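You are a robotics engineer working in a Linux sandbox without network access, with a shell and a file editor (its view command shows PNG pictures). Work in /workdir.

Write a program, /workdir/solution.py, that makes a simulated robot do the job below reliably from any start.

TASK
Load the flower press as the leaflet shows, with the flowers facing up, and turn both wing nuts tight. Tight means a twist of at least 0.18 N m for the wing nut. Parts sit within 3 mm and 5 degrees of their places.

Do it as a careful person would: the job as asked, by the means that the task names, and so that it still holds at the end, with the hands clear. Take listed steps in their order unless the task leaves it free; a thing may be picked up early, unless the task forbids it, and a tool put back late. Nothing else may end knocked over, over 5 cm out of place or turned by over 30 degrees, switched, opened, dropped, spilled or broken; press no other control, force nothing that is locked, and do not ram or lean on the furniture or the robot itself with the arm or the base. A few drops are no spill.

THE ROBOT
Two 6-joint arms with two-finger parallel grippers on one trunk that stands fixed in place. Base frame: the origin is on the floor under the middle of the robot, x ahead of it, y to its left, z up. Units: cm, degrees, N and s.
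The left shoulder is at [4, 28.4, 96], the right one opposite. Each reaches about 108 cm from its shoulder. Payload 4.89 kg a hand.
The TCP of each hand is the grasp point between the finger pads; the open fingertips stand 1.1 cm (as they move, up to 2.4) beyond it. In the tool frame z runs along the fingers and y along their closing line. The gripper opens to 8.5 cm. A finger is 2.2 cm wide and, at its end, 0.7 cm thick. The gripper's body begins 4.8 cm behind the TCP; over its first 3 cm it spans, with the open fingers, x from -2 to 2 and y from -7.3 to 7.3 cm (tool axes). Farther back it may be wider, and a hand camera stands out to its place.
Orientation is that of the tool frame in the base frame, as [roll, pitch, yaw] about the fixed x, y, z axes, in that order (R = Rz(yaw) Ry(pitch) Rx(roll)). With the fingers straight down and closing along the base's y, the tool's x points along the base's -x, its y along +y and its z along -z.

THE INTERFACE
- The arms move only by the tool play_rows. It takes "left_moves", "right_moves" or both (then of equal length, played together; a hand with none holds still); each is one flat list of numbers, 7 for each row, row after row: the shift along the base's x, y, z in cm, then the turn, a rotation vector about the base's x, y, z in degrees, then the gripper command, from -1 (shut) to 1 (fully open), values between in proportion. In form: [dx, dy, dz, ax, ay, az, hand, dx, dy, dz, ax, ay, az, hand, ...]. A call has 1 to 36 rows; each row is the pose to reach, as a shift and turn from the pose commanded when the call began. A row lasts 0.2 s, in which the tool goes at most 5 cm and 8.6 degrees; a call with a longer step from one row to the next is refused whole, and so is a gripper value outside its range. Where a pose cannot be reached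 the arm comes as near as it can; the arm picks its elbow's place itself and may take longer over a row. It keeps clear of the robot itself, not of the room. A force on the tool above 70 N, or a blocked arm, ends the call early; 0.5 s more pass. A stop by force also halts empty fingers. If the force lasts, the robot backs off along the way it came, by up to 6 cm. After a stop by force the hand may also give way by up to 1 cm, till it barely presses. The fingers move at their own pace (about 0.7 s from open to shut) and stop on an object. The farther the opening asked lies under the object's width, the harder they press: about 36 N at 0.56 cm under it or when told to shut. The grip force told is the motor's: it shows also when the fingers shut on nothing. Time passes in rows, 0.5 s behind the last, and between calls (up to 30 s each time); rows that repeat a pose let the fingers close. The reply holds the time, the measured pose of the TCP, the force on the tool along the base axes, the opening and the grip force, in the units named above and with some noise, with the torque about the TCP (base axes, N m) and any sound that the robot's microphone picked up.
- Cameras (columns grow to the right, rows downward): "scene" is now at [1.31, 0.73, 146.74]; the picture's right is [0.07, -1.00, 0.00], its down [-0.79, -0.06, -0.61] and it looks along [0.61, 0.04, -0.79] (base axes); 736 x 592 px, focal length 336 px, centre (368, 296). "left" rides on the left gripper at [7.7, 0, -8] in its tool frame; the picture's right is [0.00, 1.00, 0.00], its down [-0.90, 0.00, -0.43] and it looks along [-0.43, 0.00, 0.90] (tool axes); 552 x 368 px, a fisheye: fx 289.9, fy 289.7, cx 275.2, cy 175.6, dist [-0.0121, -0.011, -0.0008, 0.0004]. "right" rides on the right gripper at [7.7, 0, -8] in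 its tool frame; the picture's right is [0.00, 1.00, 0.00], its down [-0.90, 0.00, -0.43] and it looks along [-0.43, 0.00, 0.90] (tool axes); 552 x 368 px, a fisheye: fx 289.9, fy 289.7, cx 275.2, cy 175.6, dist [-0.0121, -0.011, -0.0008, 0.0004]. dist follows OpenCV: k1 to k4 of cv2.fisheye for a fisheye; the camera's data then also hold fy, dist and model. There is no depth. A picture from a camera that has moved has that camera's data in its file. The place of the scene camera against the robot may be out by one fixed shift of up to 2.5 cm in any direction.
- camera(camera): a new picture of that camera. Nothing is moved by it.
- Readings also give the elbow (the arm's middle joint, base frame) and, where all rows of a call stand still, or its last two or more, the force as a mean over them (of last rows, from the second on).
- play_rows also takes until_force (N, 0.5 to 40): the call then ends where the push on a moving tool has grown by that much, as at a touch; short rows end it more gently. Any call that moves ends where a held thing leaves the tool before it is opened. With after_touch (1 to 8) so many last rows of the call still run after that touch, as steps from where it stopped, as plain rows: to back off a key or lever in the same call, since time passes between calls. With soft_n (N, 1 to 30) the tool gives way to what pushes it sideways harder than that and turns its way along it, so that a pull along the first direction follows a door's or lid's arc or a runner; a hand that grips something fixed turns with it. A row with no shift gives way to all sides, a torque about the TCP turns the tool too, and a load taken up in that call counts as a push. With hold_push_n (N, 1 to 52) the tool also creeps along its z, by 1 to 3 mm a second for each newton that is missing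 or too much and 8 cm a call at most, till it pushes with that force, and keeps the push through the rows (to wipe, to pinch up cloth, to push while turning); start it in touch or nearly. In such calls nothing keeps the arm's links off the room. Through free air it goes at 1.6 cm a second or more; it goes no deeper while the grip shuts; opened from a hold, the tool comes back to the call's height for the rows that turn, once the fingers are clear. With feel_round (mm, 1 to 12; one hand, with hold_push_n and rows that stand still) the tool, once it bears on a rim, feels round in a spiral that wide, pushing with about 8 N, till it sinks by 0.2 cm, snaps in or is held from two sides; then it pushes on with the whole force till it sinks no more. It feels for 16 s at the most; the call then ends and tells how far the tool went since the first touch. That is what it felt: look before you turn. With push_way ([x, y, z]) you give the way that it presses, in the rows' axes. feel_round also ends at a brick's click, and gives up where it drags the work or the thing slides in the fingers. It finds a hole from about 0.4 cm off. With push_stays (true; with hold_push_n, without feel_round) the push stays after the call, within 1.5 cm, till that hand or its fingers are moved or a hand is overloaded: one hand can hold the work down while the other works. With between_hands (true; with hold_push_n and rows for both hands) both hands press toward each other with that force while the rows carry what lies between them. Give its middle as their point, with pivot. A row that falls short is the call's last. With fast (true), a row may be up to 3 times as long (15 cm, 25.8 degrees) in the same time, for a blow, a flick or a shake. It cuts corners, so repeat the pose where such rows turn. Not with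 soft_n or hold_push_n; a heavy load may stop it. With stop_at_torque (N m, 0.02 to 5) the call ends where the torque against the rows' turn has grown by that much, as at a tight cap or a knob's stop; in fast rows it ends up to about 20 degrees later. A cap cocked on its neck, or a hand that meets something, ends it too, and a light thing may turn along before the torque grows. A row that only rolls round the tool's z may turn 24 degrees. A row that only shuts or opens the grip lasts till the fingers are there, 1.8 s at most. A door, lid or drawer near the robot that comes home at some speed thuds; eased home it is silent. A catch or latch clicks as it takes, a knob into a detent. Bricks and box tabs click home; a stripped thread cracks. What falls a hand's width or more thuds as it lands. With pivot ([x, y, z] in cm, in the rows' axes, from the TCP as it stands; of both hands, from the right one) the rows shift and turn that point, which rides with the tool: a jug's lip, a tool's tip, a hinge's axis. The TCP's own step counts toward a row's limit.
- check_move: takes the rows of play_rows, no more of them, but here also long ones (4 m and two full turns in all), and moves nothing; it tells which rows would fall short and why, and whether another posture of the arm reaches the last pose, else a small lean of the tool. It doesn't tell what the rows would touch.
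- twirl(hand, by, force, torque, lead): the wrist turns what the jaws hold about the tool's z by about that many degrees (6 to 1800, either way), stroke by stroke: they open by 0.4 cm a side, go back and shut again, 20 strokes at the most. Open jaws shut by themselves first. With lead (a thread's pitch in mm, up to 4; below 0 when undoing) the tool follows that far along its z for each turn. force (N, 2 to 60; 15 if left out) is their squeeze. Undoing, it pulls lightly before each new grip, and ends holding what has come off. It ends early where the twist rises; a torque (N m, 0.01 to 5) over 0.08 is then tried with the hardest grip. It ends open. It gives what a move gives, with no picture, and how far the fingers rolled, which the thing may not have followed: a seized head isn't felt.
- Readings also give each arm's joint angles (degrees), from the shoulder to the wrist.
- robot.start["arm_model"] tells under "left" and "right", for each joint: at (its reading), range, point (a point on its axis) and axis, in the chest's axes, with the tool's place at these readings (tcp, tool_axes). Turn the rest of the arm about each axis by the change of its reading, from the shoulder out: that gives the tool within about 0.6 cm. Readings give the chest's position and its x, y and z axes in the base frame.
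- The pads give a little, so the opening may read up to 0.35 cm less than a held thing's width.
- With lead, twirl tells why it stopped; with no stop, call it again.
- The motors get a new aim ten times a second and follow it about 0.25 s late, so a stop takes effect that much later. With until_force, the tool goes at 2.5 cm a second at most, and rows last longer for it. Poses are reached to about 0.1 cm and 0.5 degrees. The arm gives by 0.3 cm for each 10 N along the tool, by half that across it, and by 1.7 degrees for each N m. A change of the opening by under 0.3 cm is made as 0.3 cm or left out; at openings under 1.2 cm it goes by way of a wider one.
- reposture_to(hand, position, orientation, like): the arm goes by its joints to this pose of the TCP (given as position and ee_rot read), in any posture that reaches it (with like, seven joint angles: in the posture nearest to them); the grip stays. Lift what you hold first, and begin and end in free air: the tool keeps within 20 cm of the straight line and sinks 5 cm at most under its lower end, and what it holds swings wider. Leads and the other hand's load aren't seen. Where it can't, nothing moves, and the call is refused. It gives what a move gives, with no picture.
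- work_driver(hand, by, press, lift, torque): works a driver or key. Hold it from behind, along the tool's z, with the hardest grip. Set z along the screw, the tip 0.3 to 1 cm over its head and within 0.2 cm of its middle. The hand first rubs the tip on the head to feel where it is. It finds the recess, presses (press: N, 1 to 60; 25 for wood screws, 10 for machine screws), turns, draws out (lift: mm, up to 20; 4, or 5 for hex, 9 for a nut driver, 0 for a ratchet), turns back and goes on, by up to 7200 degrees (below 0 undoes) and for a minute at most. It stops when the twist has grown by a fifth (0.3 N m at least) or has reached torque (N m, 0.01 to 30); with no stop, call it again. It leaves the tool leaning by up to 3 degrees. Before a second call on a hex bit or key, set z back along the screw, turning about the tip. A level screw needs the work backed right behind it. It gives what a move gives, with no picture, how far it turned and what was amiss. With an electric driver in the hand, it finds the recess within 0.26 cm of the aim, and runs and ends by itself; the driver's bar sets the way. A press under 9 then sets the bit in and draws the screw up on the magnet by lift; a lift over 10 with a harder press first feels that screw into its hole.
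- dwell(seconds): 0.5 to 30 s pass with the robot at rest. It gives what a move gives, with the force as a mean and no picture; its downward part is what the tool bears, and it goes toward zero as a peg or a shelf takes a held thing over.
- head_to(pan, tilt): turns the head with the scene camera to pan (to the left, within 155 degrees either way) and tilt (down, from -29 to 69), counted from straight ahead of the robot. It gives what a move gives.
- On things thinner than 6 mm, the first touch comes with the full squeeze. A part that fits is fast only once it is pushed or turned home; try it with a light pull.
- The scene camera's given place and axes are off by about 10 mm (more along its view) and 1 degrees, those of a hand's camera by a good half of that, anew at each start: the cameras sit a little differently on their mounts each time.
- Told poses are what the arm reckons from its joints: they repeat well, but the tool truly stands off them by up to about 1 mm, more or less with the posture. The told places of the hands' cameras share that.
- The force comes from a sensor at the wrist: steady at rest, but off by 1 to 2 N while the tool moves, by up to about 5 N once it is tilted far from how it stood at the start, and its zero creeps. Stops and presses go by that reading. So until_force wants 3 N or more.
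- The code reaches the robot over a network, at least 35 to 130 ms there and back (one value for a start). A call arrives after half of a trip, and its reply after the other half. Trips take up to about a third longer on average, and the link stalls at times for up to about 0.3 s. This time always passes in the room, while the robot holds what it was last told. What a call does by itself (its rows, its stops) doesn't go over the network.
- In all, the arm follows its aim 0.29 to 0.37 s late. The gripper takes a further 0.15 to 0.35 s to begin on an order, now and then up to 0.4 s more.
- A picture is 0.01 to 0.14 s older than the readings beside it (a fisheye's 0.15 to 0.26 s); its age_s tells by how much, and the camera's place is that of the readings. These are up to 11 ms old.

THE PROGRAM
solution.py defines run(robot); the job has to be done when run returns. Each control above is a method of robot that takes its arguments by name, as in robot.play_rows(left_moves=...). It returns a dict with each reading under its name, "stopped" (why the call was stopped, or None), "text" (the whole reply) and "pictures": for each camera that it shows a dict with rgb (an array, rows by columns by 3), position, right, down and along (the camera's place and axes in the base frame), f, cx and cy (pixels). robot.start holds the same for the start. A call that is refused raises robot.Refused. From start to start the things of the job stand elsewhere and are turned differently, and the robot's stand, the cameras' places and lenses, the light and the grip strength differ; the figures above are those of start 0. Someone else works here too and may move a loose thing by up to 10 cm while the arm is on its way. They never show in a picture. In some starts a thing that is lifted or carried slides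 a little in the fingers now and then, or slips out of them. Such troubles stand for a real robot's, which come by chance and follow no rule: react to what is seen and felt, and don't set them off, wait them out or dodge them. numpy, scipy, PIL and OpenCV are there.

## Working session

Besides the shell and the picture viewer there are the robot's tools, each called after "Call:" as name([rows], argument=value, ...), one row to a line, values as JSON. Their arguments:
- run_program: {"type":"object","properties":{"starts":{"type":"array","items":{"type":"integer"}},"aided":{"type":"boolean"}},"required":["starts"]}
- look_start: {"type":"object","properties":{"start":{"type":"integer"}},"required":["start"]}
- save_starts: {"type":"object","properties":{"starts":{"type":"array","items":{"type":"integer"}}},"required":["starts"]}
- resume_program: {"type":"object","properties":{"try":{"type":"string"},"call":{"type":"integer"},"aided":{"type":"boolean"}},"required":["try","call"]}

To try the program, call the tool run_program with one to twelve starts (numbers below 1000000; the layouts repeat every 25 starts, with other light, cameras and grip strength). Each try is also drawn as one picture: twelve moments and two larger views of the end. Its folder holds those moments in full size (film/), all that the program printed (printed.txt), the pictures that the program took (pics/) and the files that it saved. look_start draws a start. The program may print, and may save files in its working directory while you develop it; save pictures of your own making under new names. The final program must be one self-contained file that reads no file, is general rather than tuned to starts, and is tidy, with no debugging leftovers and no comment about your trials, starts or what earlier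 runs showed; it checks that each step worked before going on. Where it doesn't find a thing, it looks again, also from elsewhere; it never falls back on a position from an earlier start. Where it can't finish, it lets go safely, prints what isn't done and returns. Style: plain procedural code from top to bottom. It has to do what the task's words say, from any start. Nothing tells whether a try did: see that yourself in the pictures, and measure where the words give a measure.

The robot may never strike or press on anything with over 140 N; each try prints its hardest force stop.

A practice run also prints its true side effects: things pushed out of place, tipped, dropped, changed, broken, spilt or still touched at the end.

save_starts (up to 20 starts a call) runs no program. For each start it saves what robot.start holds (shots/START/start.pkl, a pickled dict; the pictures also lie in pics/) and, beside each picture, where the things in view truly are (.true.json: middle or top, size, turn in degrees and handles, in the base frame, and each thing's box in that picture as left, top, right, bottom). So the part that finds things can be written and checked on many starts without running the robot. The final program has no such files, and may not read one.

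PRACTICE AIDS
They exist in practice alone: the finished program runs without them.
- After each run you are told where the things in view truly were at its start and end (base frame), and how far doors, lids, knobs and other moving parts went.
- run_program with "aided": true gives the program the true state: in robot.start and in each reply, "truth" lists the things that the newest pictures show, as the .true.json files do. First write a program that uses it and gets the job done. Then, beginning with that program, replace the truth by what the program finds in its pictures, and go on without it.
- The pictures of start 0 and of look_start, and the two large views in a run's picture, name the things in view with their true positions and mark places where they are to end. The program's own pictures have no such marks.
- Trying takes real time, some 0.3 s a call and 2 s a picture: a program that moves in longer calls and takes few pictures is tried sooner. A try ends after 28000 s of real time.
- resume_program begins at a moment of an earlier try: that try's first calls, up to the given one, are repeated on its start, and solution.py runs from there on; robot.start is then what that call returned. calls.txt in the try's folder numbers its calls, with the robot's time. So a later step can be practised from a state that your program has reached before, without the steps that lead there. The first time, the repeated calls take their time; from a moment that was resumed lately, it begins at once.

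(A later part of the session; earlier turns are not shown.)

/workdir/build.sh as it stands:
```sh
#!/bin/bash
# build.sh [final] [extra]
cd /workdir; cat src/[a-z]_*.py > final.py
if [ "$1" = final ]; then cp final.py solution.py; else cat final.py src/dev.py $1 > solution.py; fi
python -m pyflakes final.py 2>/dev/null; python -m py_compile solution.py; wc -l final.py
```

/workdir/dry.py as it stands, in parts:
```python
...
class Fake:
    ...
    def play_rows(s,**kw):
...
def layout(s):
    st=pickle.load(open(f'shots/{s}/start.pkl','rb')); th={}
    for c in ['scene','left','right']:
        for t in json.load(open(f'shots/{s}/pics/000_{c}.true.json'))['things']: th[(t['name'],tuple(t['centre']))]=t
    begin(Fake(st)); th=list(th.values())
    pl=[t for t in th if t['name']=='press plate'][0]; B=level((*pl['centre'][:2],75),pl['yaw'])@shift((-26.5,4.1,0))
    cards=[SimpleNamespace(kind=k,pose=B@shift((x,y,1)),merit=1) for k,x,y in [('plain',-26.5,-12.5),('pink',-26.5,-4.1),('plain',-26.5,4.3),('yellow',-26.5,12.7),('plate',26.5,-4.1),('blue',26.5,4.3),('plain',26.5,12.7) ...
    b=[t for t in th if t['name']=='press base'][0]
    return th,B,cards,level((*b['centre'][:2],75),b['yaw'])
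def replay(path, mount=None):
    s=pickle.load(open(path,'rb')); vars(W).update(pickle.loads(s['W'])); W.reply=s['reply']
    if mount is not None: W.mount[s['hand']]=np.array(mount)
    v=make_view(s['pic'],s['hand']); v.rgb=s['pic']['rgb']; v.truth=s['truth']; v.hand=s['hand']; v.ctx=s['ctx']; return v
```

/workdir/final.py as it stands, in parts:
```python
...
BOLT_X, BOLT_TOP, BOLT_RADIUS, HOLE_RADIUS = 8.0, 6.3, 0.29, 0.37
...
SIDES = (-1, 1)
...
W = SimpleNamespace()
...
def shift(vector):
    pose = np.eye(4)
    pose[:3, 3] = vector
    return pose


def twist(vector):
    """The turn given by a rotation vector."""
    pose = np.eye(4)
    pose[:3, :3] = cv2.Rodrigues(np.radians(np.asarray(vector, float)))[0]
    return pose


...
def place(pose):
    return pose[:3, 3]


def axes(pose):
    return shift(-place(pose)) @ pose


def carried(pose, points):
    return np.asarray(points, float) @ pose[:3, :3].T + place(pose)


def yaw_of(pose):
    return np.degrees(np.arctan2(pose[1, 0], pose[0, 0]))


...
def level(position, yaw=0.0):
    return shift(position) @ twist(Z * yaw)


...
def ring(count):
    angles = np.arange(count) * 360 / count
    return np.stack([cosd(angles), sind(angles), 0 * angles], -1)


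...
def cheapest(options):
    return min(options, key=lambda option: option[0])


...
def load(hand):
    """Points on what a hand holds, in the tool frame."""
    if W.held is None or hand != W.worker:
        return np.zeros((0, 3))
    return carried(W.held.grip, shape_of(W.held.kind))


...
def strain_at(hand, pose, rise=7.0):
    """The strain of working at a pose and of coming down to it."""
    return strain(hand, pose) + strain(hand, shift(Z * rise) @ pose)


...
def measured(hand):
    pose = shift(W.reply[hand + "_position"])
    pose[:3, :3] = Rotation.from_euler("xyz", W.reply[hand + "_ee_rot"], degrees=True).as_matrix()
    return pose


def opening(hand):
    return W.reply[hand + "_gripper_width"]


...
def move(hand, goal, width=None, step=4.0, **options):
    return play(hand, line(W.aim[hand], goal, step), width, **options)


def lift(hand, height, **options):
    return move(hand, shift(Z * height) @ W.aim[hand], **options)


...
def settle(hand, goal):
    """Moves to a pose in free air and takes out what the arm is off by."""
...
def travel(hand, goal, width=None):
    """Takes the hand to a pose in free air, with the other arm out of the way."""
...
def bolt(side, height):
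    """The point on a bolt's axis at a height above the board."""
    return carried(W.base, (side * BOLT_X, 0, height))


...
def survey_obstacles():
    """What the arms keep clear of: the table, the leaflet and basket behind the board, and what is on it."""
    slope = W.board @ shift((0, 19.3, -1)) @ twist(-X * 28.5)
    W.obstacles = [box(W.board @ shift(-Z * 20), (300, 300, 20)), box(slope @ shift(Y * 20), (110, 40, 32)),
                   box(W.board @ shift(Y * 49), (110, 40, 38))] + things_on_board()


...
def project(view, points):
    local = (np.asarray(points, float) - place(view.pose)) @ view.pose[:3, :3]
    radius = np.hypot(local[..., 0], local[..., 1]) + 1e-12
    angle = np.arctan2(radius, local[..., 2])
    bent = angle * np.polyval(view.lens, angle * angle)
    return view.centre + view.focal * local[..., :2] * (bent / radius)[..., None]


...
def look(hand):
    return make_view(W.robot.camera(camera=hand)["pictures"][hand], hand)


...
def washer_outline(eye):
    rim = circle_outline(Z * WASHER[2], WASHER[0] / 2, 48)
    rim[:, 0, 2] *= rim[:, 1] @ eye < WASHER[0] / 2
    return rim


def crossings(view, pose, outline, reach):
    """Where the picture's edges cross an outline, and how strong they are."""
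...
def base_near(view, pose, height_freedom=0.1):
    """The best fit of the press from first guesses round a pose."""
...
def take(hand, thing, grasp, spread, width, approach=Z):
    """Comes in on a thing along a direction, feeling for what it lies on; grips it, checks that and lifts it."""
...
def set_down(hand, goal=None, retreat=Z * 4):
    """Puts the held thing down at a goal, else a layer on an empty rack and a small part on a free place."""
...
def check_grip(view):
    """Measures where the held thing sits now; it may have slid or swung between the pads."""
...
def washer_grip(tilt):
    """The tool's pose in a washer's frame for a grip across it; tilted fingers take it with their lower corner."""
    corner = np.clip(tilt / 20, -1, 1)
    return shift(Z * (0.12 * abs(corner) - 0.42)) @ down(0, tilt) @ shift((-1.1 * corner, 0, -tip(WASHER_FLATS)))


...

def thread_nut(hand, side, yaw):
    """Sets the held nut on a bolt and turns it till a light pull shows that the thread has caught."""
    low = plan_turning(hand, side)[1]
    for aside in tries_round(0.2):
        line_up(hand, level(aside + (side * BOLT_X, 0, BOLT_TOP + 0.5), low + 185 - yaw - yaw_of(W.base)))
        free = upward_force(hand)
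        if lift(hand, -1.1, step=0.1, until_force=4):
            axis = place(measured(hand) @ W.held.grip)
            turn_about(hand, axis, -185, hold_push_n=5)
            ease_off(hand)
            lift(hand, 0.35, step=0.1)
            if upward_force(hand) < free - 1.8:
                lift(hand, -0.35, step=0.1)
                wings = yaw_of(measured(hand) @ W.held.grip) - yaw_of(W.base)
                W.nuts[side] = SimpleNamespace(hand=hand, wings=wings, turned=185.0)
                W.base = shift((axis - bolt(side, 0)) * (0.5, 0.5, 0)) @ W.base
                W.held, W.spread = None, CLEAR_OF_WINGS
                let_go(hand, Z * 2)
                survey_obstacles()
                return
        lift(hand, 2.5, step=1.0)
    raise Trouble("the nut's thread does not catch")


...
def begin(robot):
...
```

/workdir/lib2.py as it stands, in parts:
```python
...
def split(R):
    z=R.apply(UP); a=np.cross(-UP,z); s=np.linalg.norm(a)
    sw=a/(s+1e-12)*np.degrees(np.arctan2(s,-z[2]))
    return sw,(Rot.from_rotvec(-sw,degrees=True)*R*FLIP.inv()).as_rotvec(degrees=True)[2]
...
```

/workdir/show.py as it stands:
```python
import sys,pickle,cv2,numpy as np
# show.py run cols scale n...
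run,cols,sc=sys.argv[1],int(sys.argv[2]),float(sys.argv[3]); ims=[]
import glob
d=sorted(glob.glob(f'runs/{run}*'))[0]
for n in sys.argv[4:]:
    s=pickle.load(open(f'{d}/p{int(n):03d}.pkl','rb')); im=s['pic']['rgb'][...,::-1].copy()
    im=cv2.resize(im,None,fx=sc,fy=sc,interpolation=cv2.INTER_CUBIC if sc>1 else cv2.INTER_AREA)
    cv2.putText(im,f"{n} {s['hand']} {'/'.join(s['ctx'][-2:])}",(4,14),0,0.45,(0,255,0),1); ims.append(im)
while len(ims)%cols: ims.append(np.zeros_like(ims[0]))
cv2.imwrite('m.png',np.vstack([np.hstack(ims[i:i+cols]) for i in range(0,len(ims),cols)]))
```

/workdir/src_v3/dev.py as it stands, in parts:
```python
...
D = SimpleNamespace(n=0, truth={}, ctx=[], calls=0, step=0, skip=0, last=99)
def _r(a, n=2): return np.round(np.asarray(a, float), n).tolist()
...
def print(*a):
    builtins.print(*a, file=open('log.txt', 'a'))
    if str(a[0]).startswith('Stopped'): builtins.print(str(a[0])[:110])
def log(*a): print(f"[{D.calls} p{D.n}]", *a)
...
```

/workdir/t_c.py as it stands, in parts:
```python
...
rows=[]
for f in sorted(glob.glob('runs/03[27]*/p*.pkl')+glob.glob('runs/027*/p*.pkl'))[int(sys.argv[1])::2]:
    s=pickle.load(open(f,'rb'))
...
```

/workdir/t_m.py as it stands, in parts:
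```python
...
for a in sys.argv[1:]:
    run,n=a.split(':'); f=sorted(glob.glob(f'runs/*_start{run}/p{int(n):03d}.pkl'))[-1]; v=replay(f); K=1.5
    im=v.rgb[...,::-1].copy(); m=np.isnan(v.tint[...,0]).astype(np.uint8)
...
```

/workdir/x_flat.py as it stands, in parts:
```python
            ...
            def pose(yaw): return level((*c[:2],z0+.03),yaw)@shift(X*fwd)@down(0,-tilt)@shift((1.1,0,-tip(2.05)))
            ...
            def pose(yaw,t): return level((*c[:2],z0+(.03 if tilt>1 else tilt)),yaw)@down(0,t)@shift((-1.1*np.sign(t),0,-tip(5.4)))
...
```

View /workdir/m.png

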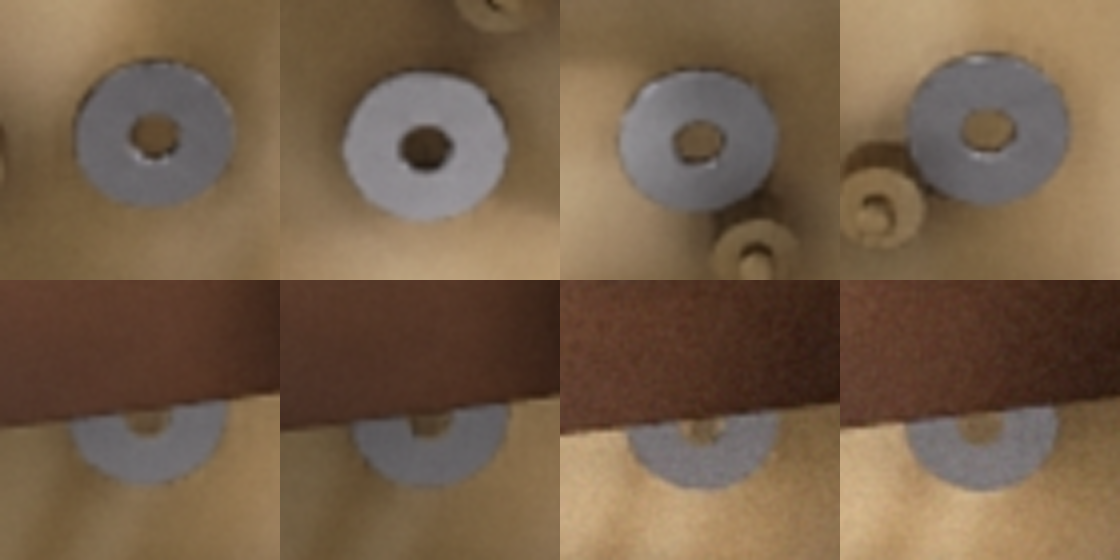

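```bash
cd /workdir && grep -v fit_base runs/037_start209/printed.txt | cut -c1-210 | sed -n '/fit_washer\|find_small/,$p' | head -70; cat > t_w.py <<'E'
exec(open('dry.py').read())
import glob
ims=[]
for a in sys.argv[1:]:
    run,n=a.split(':'); f=sorted(glob.glob(f'runs/*_start{run}/p{int(n):03d}.pkl'))[-1]; v=replay(f); K=4
    im=v.rgb[...,::-1].copy(); im[np.isnan(v.tint[...,0]),2]|=64
    im=cv2.resize(im,None,fx=K,fy=K,interpolation=cv2.INTER_CUBIC)
    g=W.held.grip; check_grip(v)
    for p,c in ((v.tool@g,(255,0,0)),(v.tool@W.held.grip,(0,255,0))):
        for q in project(v,carried(p,washer_outline(carried(inv(p),place(v.pose)))[:,0])): cv2.circle(im,tuple(int(t) for t in (q+.5)*K),1,c,-1)
    for q in crossings(v,v.tool@W.held.grip,washer_outline,.1).pixels: cv2.circle(im,tuple(int(t) for t in (q+.5)*K),2,(0,0,255),-1)
    u,w=(project(v,place(v.tool@g))*K).astype(int); ims.append(im[w-180:w+180,u-200:u+200]); print(a,(place(W.held.grip)-place(g)).round(2))
while len(ims)%4: ims.append(ims[0]*0)
cv2.imwrite('m.png',np.vstack([np.hstack(ims[i:i+4]) for i in range(0,len(ims),4)]))
E
python t_w.py 202:56 202:61 202:62 209:88 209:89 208:75 208:92 208:93
```

```text
[259 p55] find_small [('washer', [42.0, -63.6, 75.6]), ('washer', [42.0, -55.5, 75.5]), ('nut', [48.1, -40.1, 74.7]), ('nut', [46.2, -26.9, 74.7])]
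[264 p57] sight_washer right True [41.97, -55.52, 75.76] y0.00 t0.0 T[42.0, -55.5, 75.9] y-90.0 t0
[271 p57] take right washer w2.05 f25.1 tilt 35 q[-36.0, 22.0, 0.0, 115.0, 103.0, 97.0, -11.0]
[272 p57] DROP washer 0.15 [44.47, -51.31, 84.16] y-4.83 t1.7
[273 p57] NOTE heard: thud
Trying again: dropped on purpose
[277 p57] recover recovered
[279 p58] find_small [('washer', [42.0, -63.6, 75.6]), ('nut', [48.1, -40.1, 74.7]), ('nut', [46.2, -26.9, 74.7]), ('washer', [44.4, -51.4, 75.3])]
[283 p60] sight_washer right True [44.46, -51.3, 74.99] y0.00 t0.0 T[44.5, -51.3, 75.1] y-73.0 t0
[289 p60] take right washer w2.02 f24.7 tilt 45 q[-30.0, 30.0, 0.0, 106.0, 91.0, 95.0, -5.0]
[290 p60] STOP stopped in row 10 (right hand): the held thing left the tool; the commanded pose is now the measured one
Trying again: stopped in row 10 (right hand): the held thing left the tool; the commanded pose is now the measured one
[293 p60] recover recovered
[295 p61] find_small [('washer', [42.0, -63.6, 75.6]), ('nut', [48.1, -40.1, 74.7]), ('nut', [46.2, -26.9, 74.7]), ('washer', [51.8, -41.7, 75.3])]
[299 p63] sight_washer right True [51.89, -41.62, 75.02] y0.00 t0.0 T[51.9, -41.6, 75.1] y56.0 t180
Trying again: the fingers did not get hold of the washer
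[307 p63] recover recovered
[307 p63] find_small [('washer', [42.0, -63.6, 75.6]), ('nut', [48.1, -40.1, 74.7]), ('nut', [46.2, -26.9, 74.7]), ('washer', [51.9, -41.6, 75.0])]
[311 p65] sight_washer right True [51.83, -41.58, 75.01] y0.00 t0.0 T[51.9, -41.6, 75.1] y54.0 t180
[318 p65] take right washer w2.05 f25.1 tilt 55 q[-33.0, 34.0, 0.0, 106.0, 89.0, 62.0, 21.0]
[319 p65] STOP stopped in row 14 (right hand): the held thing left the tool; the commanded pose is now the measured one
Trying again: stopped in row 14 (right hand): the held thing left the tool; the commanded pose is now the measured one
[322 p65] recover recovered
[324 p66] find_small [('washer', [42.0, -63.6, 75.6]), ('nut', [48.1, -40.1, 74.7]), ('nut', [46.2, -26.9, 74.7]), ('washer', [54.9, -33.7, 75.3])]
[328 p68] sight_washer right True [54.9, -33.87, 75.01] y0.00 t0.0 T[54.9, -33.9, 75.1] y-3.0 t180
[334 p68] take right washer w2.02 f24.5 tilt 45 q[-22.0, 30.0, 0.0, 110.0, 104.0, 60.0, 35.0]
[335 p68] STOP stopped in row 9 (right hand): the held thing left the tool; the commanded pose is now the measured one
Trying again: stopped in row 9 (right hand): the held thing left the tool; the commanded pose is now the measured one
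[338 p68] recover recovered
[340 p69] find_small [('washer', [42.0, -63.6, 75.6]), ('nut', [48.1, -40.1, 74.7]), ('nut', [46.2, -26.9, 74.7]), ('washer', [54.4, -32.7, 75.3])]
[344 p71] sight_washer right True [54.5, -32.82, 75.07] y0.00 t0.0 T[54.5, -32.8, 75.1] y137.0 t180
[351 p71] take right washer w2.05 f25.0 tilt 45 q[-22.0, 29.0, 0.0, 111.0, 105.0, 60.0, 36.0]
[353 p72] check_grip washer d[-0.01, -0.02, -0.01] [-0.0, -0.0, -0.0] world [57.16, -31.12, 83.36] y-121.40 t44.9 T[57.2, -31.1, 83.4] y92.0 t135
[361 p73] check_grip washer d[-0.02, 0.01, -0.01] [0.0, -0.0, 0.0] world [57.14, -31.13, 83.35] y-121.80 t44.8 T[57.2, -31.1, 83.4] y91.0 t135
[367 p74] check_grip washer d[0.02, 0.0, 0.02] [0.0, -0.0, 0.0] world [57.16, -31.09, 83.45] y-121.70 t45.0 T[57.2, -31.1, 83.5] y92.0 t135
[374 p75] check_grip washer d[-0.01, 0.01, -0.0] [0.0, -0.0, 0.0] world [57.06, -31.04, 83.42] y-121.90 t45.1 T[57.1, -31.0, 83.4] y91.0 t135
[380 p76] check_grip washer d[0.0, 0.0, 0.01] [0.0, -0.0, 0.0] world [57.14, -31.08, 83.39] y-121.40 t44.9 T[57.2, -31.1, 83.4] y92.0 t135
[386 p77] check_grip washer d[-0.01, 0.01, -0.0] [0.0, -0.0, 0.0] world [57.09, -31.1, 83.38] y-121.20 t44.7 T[57.1, -31.0, 83.4] y92.0 t135
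[392 p78] check_grip washer d[-0.01, -0.0, -0.0] [0.0, -0.0, 0.0] world [57.16, -31.17, 83.43] y-121.60 t45.1 T[57.2, -31.1, 83.4] y92.0 t135
[399 p79] check_grip washer d[0.01, -0.01, 0.01] [0.0, -0.0, 0.0] world [57.14, -31.16, 83.34] y-121.60 t45.2 T[57.2, -31.1, 83.4] y91.0 t135
[407 p80] check_grip washer d[-0.01, -0.0, -0.01] [0.0, -0.0, 0.0] world [57.07, -31.11, 83.36] y-121.20 t45.2 T[57.1, -31.1, 83.4] y92.0 t135
[414 p81] check_grip washer d[-0.0, 0.0, 0.0] [0.0, -0.0, 0.0] world [57.12, -31.14, 83.4] y-121.50 t45.1 T[57.1, -31.1, 83.4] y92.0 t135
Trying again: the washer misses the bolt
[427 p81] recover recovered
[427 p81] find_small [('washer', [42.0, -63.6, 75.6]), ('nut', [48.1, -40.1, 74.7]), ('nut', [46.2, -26.9, 74.7]), ('washer', [42.1, -33.0, 75.1])]
[432 p83] sight_washer right True [42.1, -32.95, 75.03] y0.00 t0.0 T[42.1, -32.9, 75.1] y143.0 t180
[438 p83] take right washer w2.05 f24.6 tilt 45 q[-12.0, 25.0, 0.0, 114.0, 95.0, 83.0, 7.0]
[440 p84] check_grip washer d[0.03, -0.0, 0.03] [0.0, -0.0, 0.0] world [62.2, -22.98, 83.32] y58.40 t45.0 T[62.2, -23.0, 83.4] y-142.0 t135
[441 p84] STOP stopped in row 25 (right hand): the held thing left the tool; the commanded pose is now the measured one
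Trying again: stopped in row 25 (right hand): the held thing left the tool; the commanded pose is now the measured one
[444 p84] recover recovered
[446 p85] find_small [('washer', [42.0, -63.6, 75.6]), ('nut', [48.1, -40.1, 74.7]), ('nut', [46.2, -26.9, 74.7])]
[450 p87] sight_washer right True [41.96, -63.5, 75.74] y0.00 t0.0 T[42.0, -63.5, 75.9] y-90.0 t0
[456 p87] take right washer w2.05 f24.6 tilt 35 q[-54.0, 24.0, 0.0, 113.0, 102.0, 82.0, 11.0]
[458 p88] check_grip washer d[-0.19, -0.04, 0.22] [-0.0, 0.0, -0.0] world [57.0, -31.2, 83.37] y-121.26 t34.9 T[57.2, -31.0, 83.7] y-148.0 t35
[464 p89] check_grip washer d[-0.2, -0.01, 0.21] [-0.0, -0.0, -0.0] world [56.87, -31.33, 83.18] y-121.63 t35.0 T[57.2, -31.0, 83.7] y-148.0 t35
[469 p89] thread_washer done T[66.6, -31.5, 81.2] y-160.0 t44
[474 p91] sight_washer right False [66.47, -31.17, 80.34] y0.00 t0.0 T[66.6, -31.5, 81.2] y-160.0 t44
[474 p91] fit_washer -1 -> False at 1043.9
Trying again: no loose washer is in sight
[495 p99] recover recovered
Trying again: no loose washer is in sight
[513 p106] recover recovered
Trying again: no loose washer is in sight
[531 p113] recover recovered
Trying again: no loose washer is in sight
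[549 p120] recover recovered
Trying again: no loose washer is in sight
[567 p127] recover recovered
Trying again: no loose washer is in sight
202:56 [ 0.01 -0.02  0.01]
202:61 [-0.21  0.02  0.21]
202:62 [ 0.01 -0.03  0.01]
209:88 [-0.19 -0.04  0.22]
209:89 [-0.2  -0.01  0.21]
208:75 [ 0.02 -0.    0.02]
208:92 [-0.04 -0.03 -0.04]
208:93 [0.06 0.02 0.06]
```

View /workdir/m.png

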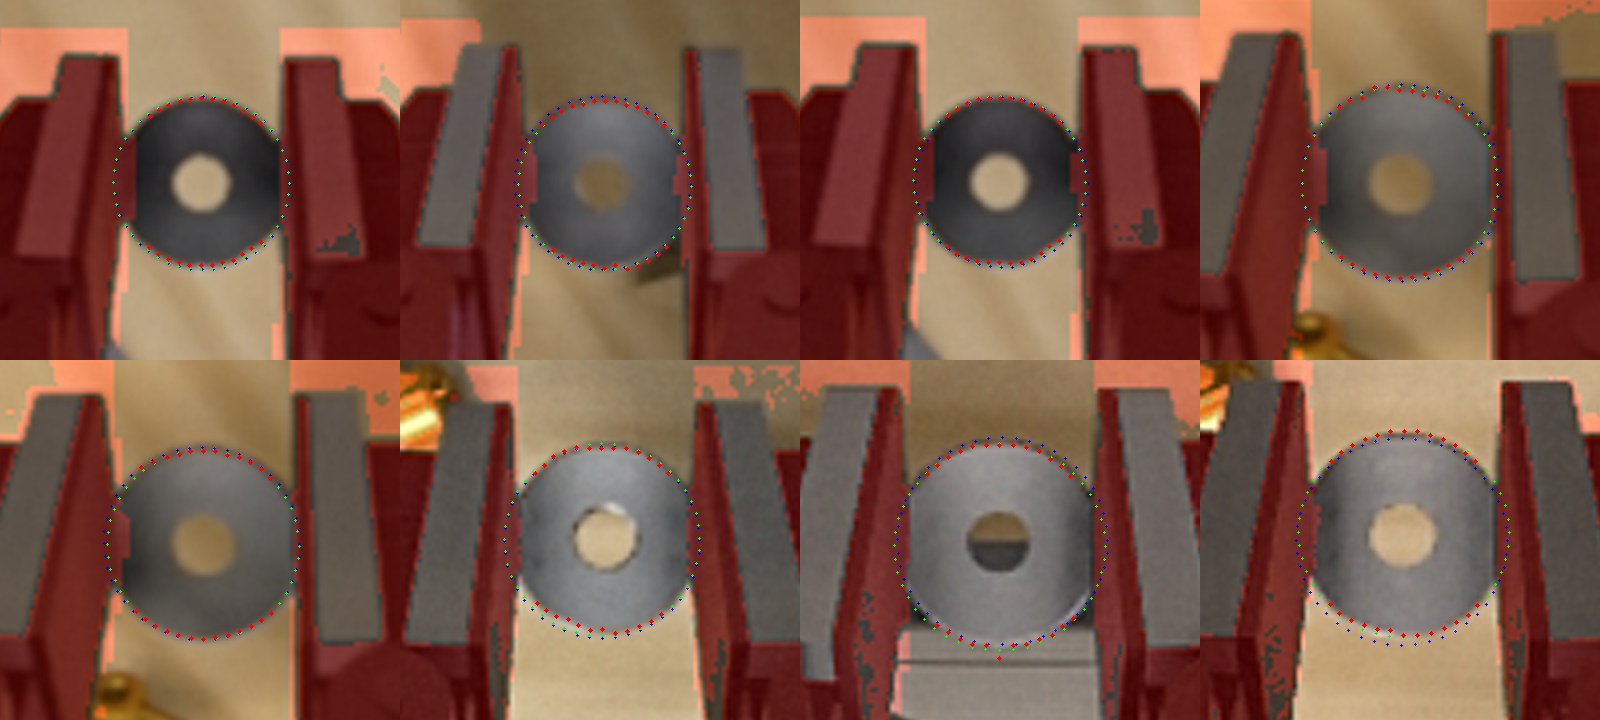

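```bash
cd /workdir && sed -n '353,400p' runs/037_start209/trace.txt | cut -d' ' -f1,4- | sed 's/fit_washer\///; s/right_moves/R/; s/left_moves/L/' | cut -c1-220; grep -A1 'fit_base' runs/037_start209/printed.txt | tail -12 | cut -c1-150; python show.py 037_start209 3 1 72 90 91
```

```text
353 thread_washer/sight_base [('camera', 'right')] None None None None None None 
354 thread_washer [('R', 10)] [65.99, -31.91, 85.5] [-179.9, -44.8, 58.6] [-1.2, -1.0, -0.8] [0.18, -0.14, 0.0] 2.05 25.0 
355 thread_washer [('R', 3)] [66.01, -31.9, 84.06] [-179.9, -44.8, 58.6] [-1.1, -1.6, -1.3] [0.3, -0.16, 0.05] 2.05 24.8 
356 thread_washer [('R', 3)] [65.96, -32.02, 84.07] [-179.9, -44.8, 58.6] [-1.1, -1.6, -1.3] [0.31, -0.17, 0.05] 2.05 24.8 
357 thread_washer [('R', 3)] [66.07, -31.96, 84.04] [179.6, -45.2, 58.5] [-1.2, -0.9, -0.9] [0.17, -0.14, 0.01] 2.05 25.1 
358 thread_washer [('R', 22), ('until_force', 4)] [66.04, -31.98, 83.71] [179.6, -45.2, 58.5] [-1.9, -1.4, -1.2] [0.28, -0.19, 0.01] 2.05 24.6 stopped in row 9 (right hand): the force on the tool changed
359 thread_washer [('R', 5)] [66.02, -31.98, 86.22] [179.6, -45.2, 58.5] [-0.6, -1.6, -1.4] [0.31, -0.11, 0.08] 2.05 25.0 
360 thread_washer/sight_base [('R', 10)] [57.71, -30.22, 85.7] [-180.0, -0.2, 58.2] [-1.1, 0.0, -1.0] [0.06, -0.16, 0.01] 2.05 24.6 
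361 thread_washer/sight_base [('camera', 'right')] None None None None None None 
362 thread_washer [('R', 10)] [66.05, -31.91, 85.56] [-180.0, -45.0, 58.5] [-1.4, -1.4, -1.4] [0.27, -0.2, 0.02] 2.05 24.8 
363 thread_washer [('R', 3)] [66.04, -31.93, 84.07] [-180.0, -45.0, 58.5] [-1.3, -1.6, -1.3] [0.29, -0.18, 0.03] 2.05 24.2 
364 thread_washer [('R', 22), ('until_force', 4)] [66.02, -31.95, 83.69] [-179.9, -45.0, 58.5] [-0.7, -1.2, -1.5] [0.26, -0.15, 0.06] 2.05 24.4 stopped in row 11 (right hand): the force on the tool change
365 thread_washer [('R', 5)] [66.0, -31.94, 86.25] [-180.0, -45.0, 58.5] [-1.3, -1.6, -2.0] [0.36, -0.24, 0.02] 2.05 24.5 
366 thread_washer/sight_base [('R', 10)] [57.72, -30.18, 85.81] [179.9, 0.0, 58.4] [-0.8, -0.7, -0.7] [0.15, -0.13, 0.01] 2.05 24.4 
367 thread_washer/sight_base [('camera', 'right')] None None None None None None 
368 thread_washer [('R', 10)] [65.89, -31.85, 85.62] [-179.7, -45.0, 58.2] [-1.1, -1.6, -1.2] [0.28, -0.15, 0.04] 2.05 24.5 
369 thread_washer [('R', 3)] [65.9, -31.85, 84.14] [-179.7, -45.0, 58.2] [-1.2, -1.1, -1.3] [0.21, -0.19, 0.02] 2.05 24.5 
370 thread_washer [('R', 3)] [65.91, -31.88, 84.06] [-179.7, -45.0, 58.2] [-1.1, -1.2, -1.1] [0.21, -0.16, 0.03] 2.05 24.7 
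371 thread_washer [('R', 22), ('until_force', 4)] [65.88, -31.97, 83.77] [-179.7, -45.0, 58.2] [-0.4, -1.8, -0.5] [0.26, -0.16, 0.07] 2.05 24.6 stopped in row 9 (right hand): the force on the tool changed
372 thread_washer [('R', 5)] [65.87, -31.84, 86.25] [-179.7, -45.0, 58.2] [-1.7, -1.9, -1.9] [0.37, -0.24, 0.01] 2.05 24.7 
373 thread_washer/sight_base [('R', 10)] [57.61, -30.12, 85.78] [179.7, 0.1, 58.4] [-1.1, -0.2, -0.5] [0.07, -0.19, 0.02] 2.05 24.7 
374 thread_washer/sight_base [('camera', 'right')] None None None None None None 
375 thread_washer [('R', 10)] [66.1, -31.98, 85.57] [179.9, -44.9, 58.4] [-1.2, -1.6, -1.0] [0.25, -0.16, 0.05] 2.05 24.8 
376 thread_washer [('R', 3)] [66.12, -32.0, 84.08] [179.9, -44.9, 58.3] [-1.0, -1.4, -0.9] [0.23, -0.13, 0.04] 2.05 24.3 
377 thread_washer [('R', 22), ('until_force', 4)] [66.07, -31.99, 83.78] [179.9, -44.9, 58.3] [-1.2, -1.4, -0.6] [0.28, -0.13, 0.07] 2.05 24.6 stopped in row 10 (right hand): the force on the tool change
378 thread_washer [('R', 5)] [66.08, -31.99, 86.3] [179.9, -44.9, 58.4] [-1.2, -1.5, -1.9] [0.31, -0.19, 0.03] 2.05 24.2 
379 thread_washer/sight_base [('R', 10)] [57.69, -30.17, 85.76] [-180.0, -0.1, 58.6] [-1.3, -0.6, -0.4] [0.14, -0.2, 0.03] 2.05 24.2 
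380 thread_washer/sight_base [('camera', 'right')] None None None None None None 
381 thread_washer [('R', 10)] [65.95, -32.1, 85.57] [179.4, -44.9, 59.0] [-1.4, -1.2, -1.5] [0.27, -0.2, 0.01] 2.05 24.5 
382 thread_washer [('R', 3)] [65.87, -32.07, 84.07] [179.4, -44.9, 59.0] [-1.0, -1.8, -1.5] [0.34, -0.17, 0.07] 2.05 24.6 
383 thread_washer [('R', 22), ('until_force', 4)] [65.96, -32.08, 83.78] [179.4, -45.0, 59.0] [-0.7, -1.2, -0.6] [0.27, -0.2, 0.01] 2.05 24.6 stopped in row 9 (right hand): the force on the tool changed
384 thread_washer [('R', 5)] [65.93, -32.07, 86.28] [179.4, -44.9, 59.0] [-1.3, -1.5, -1.3] [0.29, -0.19, 0.03] 2.05 24.3 
385 thread_washer/sight_base [('R', 10)] [57.65, -30.2, 85.75] [-179.7, -0.3, 58.5] [-0.7, -0.5, -0.4] [0.12, -0.1, 0.01] 2.05 24.7 
386 thread_washer/sight_base [('camera', 'right')] None None None None None None 
387 thread_washer [('R', 10)] [66.06, -31.83, 85.57] [-179.5, -45.1, 58.3] [-1.6, -1.1, -1.9] [0.3, -0.26, -0.05] 2.05 24.6 
388 thread_washer [('R', 3)] [66.04, -31.87, 84.08] [-179.4, -45.3, 58.2] [-1.0, -1.7, -1.5] [0.34, -0.17, 0.06] 2.05 24.2 
389 thread_washer [('R', 22), ('until_force', 4)] [66.05, -31.89, 83.81] [-179.4, -45.3, 58.2] [-1.1, -1.9, -0.6] [0.32, -0.2, 0.04] 2.05 24.4 stopped in row 9 (right hand): the force on the tool changed
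390 thread_washer [('R', 5)] [66.05, -31.9, 86.3] [-179.5, -45.3, 58.3] [-0.9, -1.7, -1.8] [0.35, -0.15, 0.06] 2.05 25.0 
391 thread_washer/sight_base [('R', 10)] [57.71, -30.24, 85.79] [179.9, 0.1, 58.5] [-1.0, -0.2, -0.2] [0.05, -0.17, 0.02] 2.05 24.9 
392 thread_washer/sight_base [('camera', 'right')] None None None None None None 
393 thread_washer [('R', 10)] [65.76, -31.96, 85.62] [179.6, -44.7, 58.7] [-1.1, -1.3, -1.8] [0.3, -0.2, 0.04] 2.05 24.3 
394 thread_washer [('R', 3)] [65.75, -31.96, 84.09] [179.7, -44.7, 58.6] [-1.3, -1.5, -0.9] [0.26, -0.17, 0.04] 2.05 24.6 
395 thread_washer [('R', 3)] [65.72, -32.04, 84.06] [179.8, -45.2, 58.6] [-1.0, -1.5, -1.0] [0.27, -0.14, 0.05] 2.05 25.0 
396 thread_washer [('R', 22), ('until_force', 4)] [65.72, -32.06, 83.82] [179.8, -45.2, 58.6] [-1.0, -1.4, -0.6] [0.34, -0.2, 0.04] 2.05 24.4 stopped in row 9 (right hand): the force on the tool changed
397 thread_washer [('R', 5)] [65.7, -32.05, 86.28] [179.8, -45.2, 58.6] [-1.5, -1.4, -1.7] [0.32, -0.21, 0.0] 2.05 24.1 
398 thread_washer/sight_base [('R', 10)] [57.71, -30.24, 85.71] [-179.9, 0.2, 58.3] [-1.0, -0.3, -0.5] [0.1, -0.16, 0.02] 2.05 24.7 
399 thread_washer/sight_base [('camera', 'right')] None None None None None None 
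400 thread_washer [('R', 10)] [66.05, -32.23, 85.58] [179.8, -44.7, 58.4] [-1.2, -1.8, -1.6] [0.31, -0.18, 0.07] 2.05 24.7 
```

View /workdir/m.png

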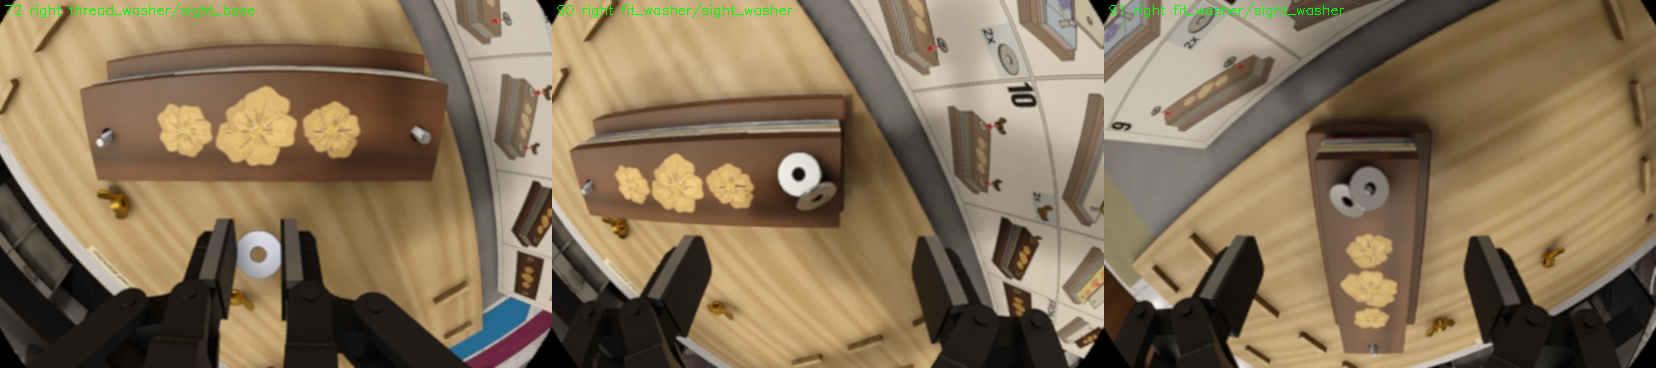

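```bash
cd /workdir && cat > t1.py <<'E'
exec(open('dry.py').read())
import glob
for d in sorted(glob.glob('runs/03[27]*')+glob.glob('runs/027*18')):
    for f in sorted(glob.glob(d+'/p*.pkl')):
        s=pickle.load(open(f,'rb'))
        if 'sight_base' not in s['ctx'] or not set(s['ctx'])&{'thread_washer','thread_nut'}: continue
        v=replay(f); t=[t for t in v.truth if t['name']=='press base']
        if not t: continue
        t=t[0]; p,q=base_near(v,W.base); T=level((*t['centre'][:2],75),t['yaw'])
        e=(place(p)-place(T))@axes(v.tool)[:3,:3]
        print(f[5:],v.hand[0],W.held.kind[:3],'err(tool)',e.round(2),'yaw',round(yaw_of(p),2),t['yaw'],'q',round(q,2),'top',round(W.top,2))
E
python t1.py; grep 'press base' runs/037_start209/*.txt | head -3 | cut -c1-300
```

```text
027_start18/p060.pkl r was err(tool) [-0.04 -0.    0.07] yaw 89.82 -90.0 q 1.0 top 74.99
027_start18/p065.pkl r was err(tool) [-0.02  0.01  0.07] yaw 89.75 -90.0 q 1.0 top 74.99
027_start18/p074.pkl r nut err(tool) [-0.02  0.05  0.08] yaw 89.75 -90.0 q 0.88 top 74.99
027_start18/p084.pkl r nut err(tool) [-0.08  0.07  0.08] yaw 89.73 -90.0 q 0.92 top 74.99
032_start100/p050.pkl r was err(tool) [ 0.03 -0.04  0.02] yaw 73.52 -107.0 q 1.0 top 74.96
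032_start100/p059.pkl r was err(tool) [-0.01 -0.02  0.02] yaw 73.53 -107.0 q 0.98 top 74.96
032_start100/p065.pkl r nut err(tool) [ 0.02 -0.01  0.03] yaw 73.58 -107.0 q 0.88 top 74.96
032_start102/p053.pkl r was err(tool) [ 0.05 -0.06  0.03] yaw 20.37 -159.0 q 0.88 top 74.97
032_start102/p058.pkl r was err(tool) [ 0.01 -0.02  0.06] yaw 20.48 -159.0 q 0.79 top 74.97
032_start102/p059.pkl r was err(tool) [-0.01  0.07  0.07] yaw 20.22 -159.0 q 0.84 top 74.97
032_start102/p068.pkl r nut err(tool) [-0.01  0.08  0.09] yaw 20.14 -159.0 q 0.84 top 74.97
032_start103/p053.pkl r was err(tool) [ 0.06 -0.03  0.07] yaw 66.4 -113.0 q 0.98 top 74.96
032_start103/p062.pkl r was err(tool) [ 0.09 -0.03  0.1 ] yaw 66.33 -113.0 q 1.0 top 74.96
032_start103/p063.pkl r was err(tool) [-0.01  0.04  0.13] yaw 66.49 -113.0 q 0.83 top 74.96
032_start103/p064.pkl r was err(tool) [-0.04  0.03  0.12] yaw 66.57 -114.0 q 0.9 top 74.96
032_start103/p065.pkl r was err(tool) [-0.03  0.06  0.12] yaw 66.6 -114.0 q 0.8 top 74.96
032_start103/p066.pkl r was err(tool) [-0.02  0.03  0.11] yaw 66.44 -114.0 q 0.8 top 74.96
032_start103/p081.pkl l nut err(tool) [ 0.02 -0.05  0.04] yaw 66.38 -114.0 q 0.94 top 74.96
032_start105/p056.pkl l was err(tool) [0.02 0.07 0.05] yaw 125.06 -55.0 q 0.91 top 74.97
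032_start105/p061.pkl l was err(tool) [0.01 0.05 0.06] yaw 125.03 -55.0 q 0.94 top 74.97
032_start105/p062.pkl l was err(tool) [-0.01 -0.06  0.04] yaw 125.12 -55.0 q 0.91 top 74.97
032_start105/p071.pkl l nut err(tool) [0.03 0.01 0.01] yaw 125.04 -55.0 q 0.72 top 74.97
032_start106/p057.pkl r was err(tool) [0.02 0.04 0.04] yaw 150.6 151.0 q 0.97 top 74.93
032_start106/p062.pkl r was err(tool) [0.04 0.03 0.06] yaw 150.64 151.0 q 0.92 top 74.93
032_start106/p063.pkl r was err(tool) [0.03 0.03 0.05] yaw 150.65 151.0 q 0.94 top 74.93
032_start106/p084.pkl l nut err(tool) [-0.01 -0.04  0.1 ] yaw 150.7 151.0 q 0.9 top 74.93
032_start110/p056.pkl r was err(tool) [ 0.07  0.08 -0.02] yaw 135.23 -45.0 q 1.0 top 74.99
032_start110/p061.pkl r was err(tool) [0.05 0.08 0.02] yaw 135.13 -45.0 q 0.97 top 74.99
032_start110/p079.pkl l nut err(tool) [0.07 0.06 0.04] yaw 134.88 -45.0 q 0.94 top 74.99
037_start200/p065.pkl r was err(tool) [ 0.07 -0.01  0.14] yaw 73.5 -107.0 q 1.0 top 74.93
037_start202/p056.pkl r was err(tool) [0.01 0.06 0.01] yaw 20.53 -159.0 q 0.82 top 74.94
037_start202/p061.pkl r was err(tool) [-0.03 -0.03  0.01] yaw 20.38 -159.0 q 0.83 top 74.94
037_start202/p062.pkl r was err(tool) [ 0.01  0.08 -0.04] yaw 20.7 -159.0 q 0.83 top 74.94
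037_start202/p071.pkl r nut err(tool) [-0.01  0.06 -0.02] yaw 20.8 -159.0 q 0.83 top 74.94
037_start206/p073.pkl l was err(tool) [0.03 0.03 0.04] yaw 150.58 151.0 q 1.0 top 74.99
037_start206/p077.pkl r was err(tool) [-0.04  0.06 -0.13] yaw 150.84 151.0 q 0.78 top 74.99
037_start208/p075.pkl r was err(tool) [ 0.09  0.14 -0.03] yaw 134.87 -45.0 q 1.0 top 75.0
037_start208/p092.pkl l was err(tool) [ 0.05 -0.03  0.01] yaw 134.58 -45.0 q 1.0 top 75.0
037_start208/p093.pkl l was err(tool) [-0.07  0.08  0.01] yaw 134.52 -45.0 q 0.92 top 75.0
037_start208/p102.pkl l nut err(tool) [ 0.07 -0.01  0.02] yaw 134.55 -45.0 q 0.94 top 75.0
037_start209/p072.pkl r was err(tool) [-0.01 -0.03  0.09] yaw 148.46 -32.0 q 1.0 top 74.94
037_start209/p073.pkl r was err(tool) [-0.03 -0.04  0.09] yaw 148.48 -32.0 q 0.94 top 74.94
037_start209/p074.pkl r was err(tool) [-0.03 -0.04  0.06] yaw 148.43 -32.0 q 1.0 top 74.94
037_start209/p075.pkl r was err(tool) [-0.02 -0.05  0.07] yaw 148.45 -32.0 q 0.98 top 74.94
037_start209/p076.pkl r was err(tool) [-0.02 -0.04  0.07] yaw 148.48 -32.0 q 1.0 top 74.94
037_start209/p077.pkl r was err(tool) [-0.04  0.    0.09] yaw 148.47 -32.0 q 0.83 top 74.94
037_start209/p078.pkl r was err(tool) [-0.04 -0.02  0.06] yaw 148.46 -32.0 q 0.94 top 74.94
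037_start209/p079.pkl r was err(tool) [-0.03 -0.04  0.09] yaw 148.45 -32.0 q 1.0 top 74.94
037_start209/p080.pkl r was err(tool) [-0.03 -0.04  0.08] yaw 148.46 -32.0 q 0.94 top 74.94
037_start209/p081.pkl r was err(tool) [-0.04 -0.06  0.05] yaw 148.47 -32.0 q 0.97 top 74.94
037_start209/p084.pkl r was err(tool) [0.04 0.02 0.02] yaw 148.61 -32.0 q 0.88 top 74.94
037_start209/p088.pkl r was err(tool) [-0.03 -0.06  0.08] yaw 148.47 -32.0 q 0.81 top 74.94
037_start209/p089.pkl r was err(tool) [-0.02 -0.04  0.12] yaw 148.47 -32.0 q 0.83 top 74.94
```

```bash
cd /workdir && cat > x_feel.py <<'E'
def tr(name): return [t for t in D.truth if t['name']==name]
def _run(robot):
    begin(robot); D.truth=robot.start['truth']; h='right'; r=np.random.default_rng(int(abs(robot.start['pictures']['scene']['position'][0])*1000))
    pl=tr('press plate')[0]; W.board=level((*pl['centre'][:2],75),pl['yaw'])@shift((-26.5,4.1,0))
    b=tr('press base')[0]; W.base=level((*b['centre'][:2],75),b['yaw'])
    W.loose=[SimpleNamespace(kind='nut',pose=shift(np.array(t['centre'])-Z*.8)) for t in tr('wing nut')]+[SimpleNamespace(kind='plate',pose=W.board@shift((26.5,-4.1,1)))]; fixed=list(W.loose); survey_obstacles()
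    spot=carried(W.board,(14,-12,0)); by=yaw_of(W.board)
    def now(name,c): return min(tr(name),key=lambda t:norm(np.array(t['centre'])-c))
    w=SimpleNamespace(kind='washer',pose=level(carried(W.board,(22.5,-12,.8)),by),lost=False)
    flat=r.random()<.5
    side=min(SIDES,key=lambda s:bolt(s,0)[1]); tilt=-45 if flat else -35
    def pick(w,tilt):
        yaw=cheapest((strain_at(h,w.pose@twist(Z*y)@washer_grip(tilt),3),y) for y in np.arange(22.5,360,45))[1]
        w.pose=w.pose@twist(Z*yaw); take(h,w,w.pose@washer_grip(tilt),3.0,2.05)
    pick(w,-35)
    if flat:
        set_down(h,level(spot,yaw_of(w.pose))); look(h); t=now('washer',spot); w.pose=level((*t['centre'][:2],75),t['yaw']); pick(w,-45)
    yaw=cheapest((strain_at(h,level(bolt(side,5),y)@washer_grip(tilt),3),y) for y in range(0,360,30))[1]
    for i in range(14):
        off=ring(36)[r.integers(36)]*r.choice([.1,.2,.3]); push=r.choice([4,8]); wide=r.choice([3,5])
        over=level(bolt(side,BOLT_TOP+.4)+off,yaw)@inv(W.held.grip)
        travel(h,shift(Z*1.5)@over); settle(h,over); check_grip(look(h)); over=level(bolt(side,BOLT_TOP+.4)+off,yaw)@inv(W.held.grip); settle(h,over); z0=measured(h)[2,3]; p0=place(measured(h))
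        t=lift(h,-1.0,step=.06,until_force=4); z1=measured(h)[2,3]; m=f"flat {flat} off {norm(off):.1f} push {push} wide {wide} touch {t} {z0-z1:.2f}"
        if t:
            c0=W.reply['clock']; W.reply=W.robot.play_rows(right_moves=[0,0,0,0,0,0,2*W.width[h]/8.5-1]*2,hold_push_n=float(push),feel_round=float(wide),push_way=[0,0,-1]); W.aim[h]=measured(h)
            m+=f" sank {z0-measured(h)[2,3]:.2f} moved {_r((place(measured(h))-p0+off)[:2])} {W.reply['clock']-c0:.0f}s F{W.reply[h+'_force']} w{opening(h)} {W.reply['stopped']}"
            if i<2: log(W.reply['text'][:700])
        look(h); tt=now('washer',bolt(side,5)); log('RES',m,tt['centre'][2],tt['tilt'])
        move(h,shift(Z*(z0+1-measured(h)[2,3]))@W.aim[h],step=.3)
E
./build.sh x_feel.py
```

```text
1840 final.py
```

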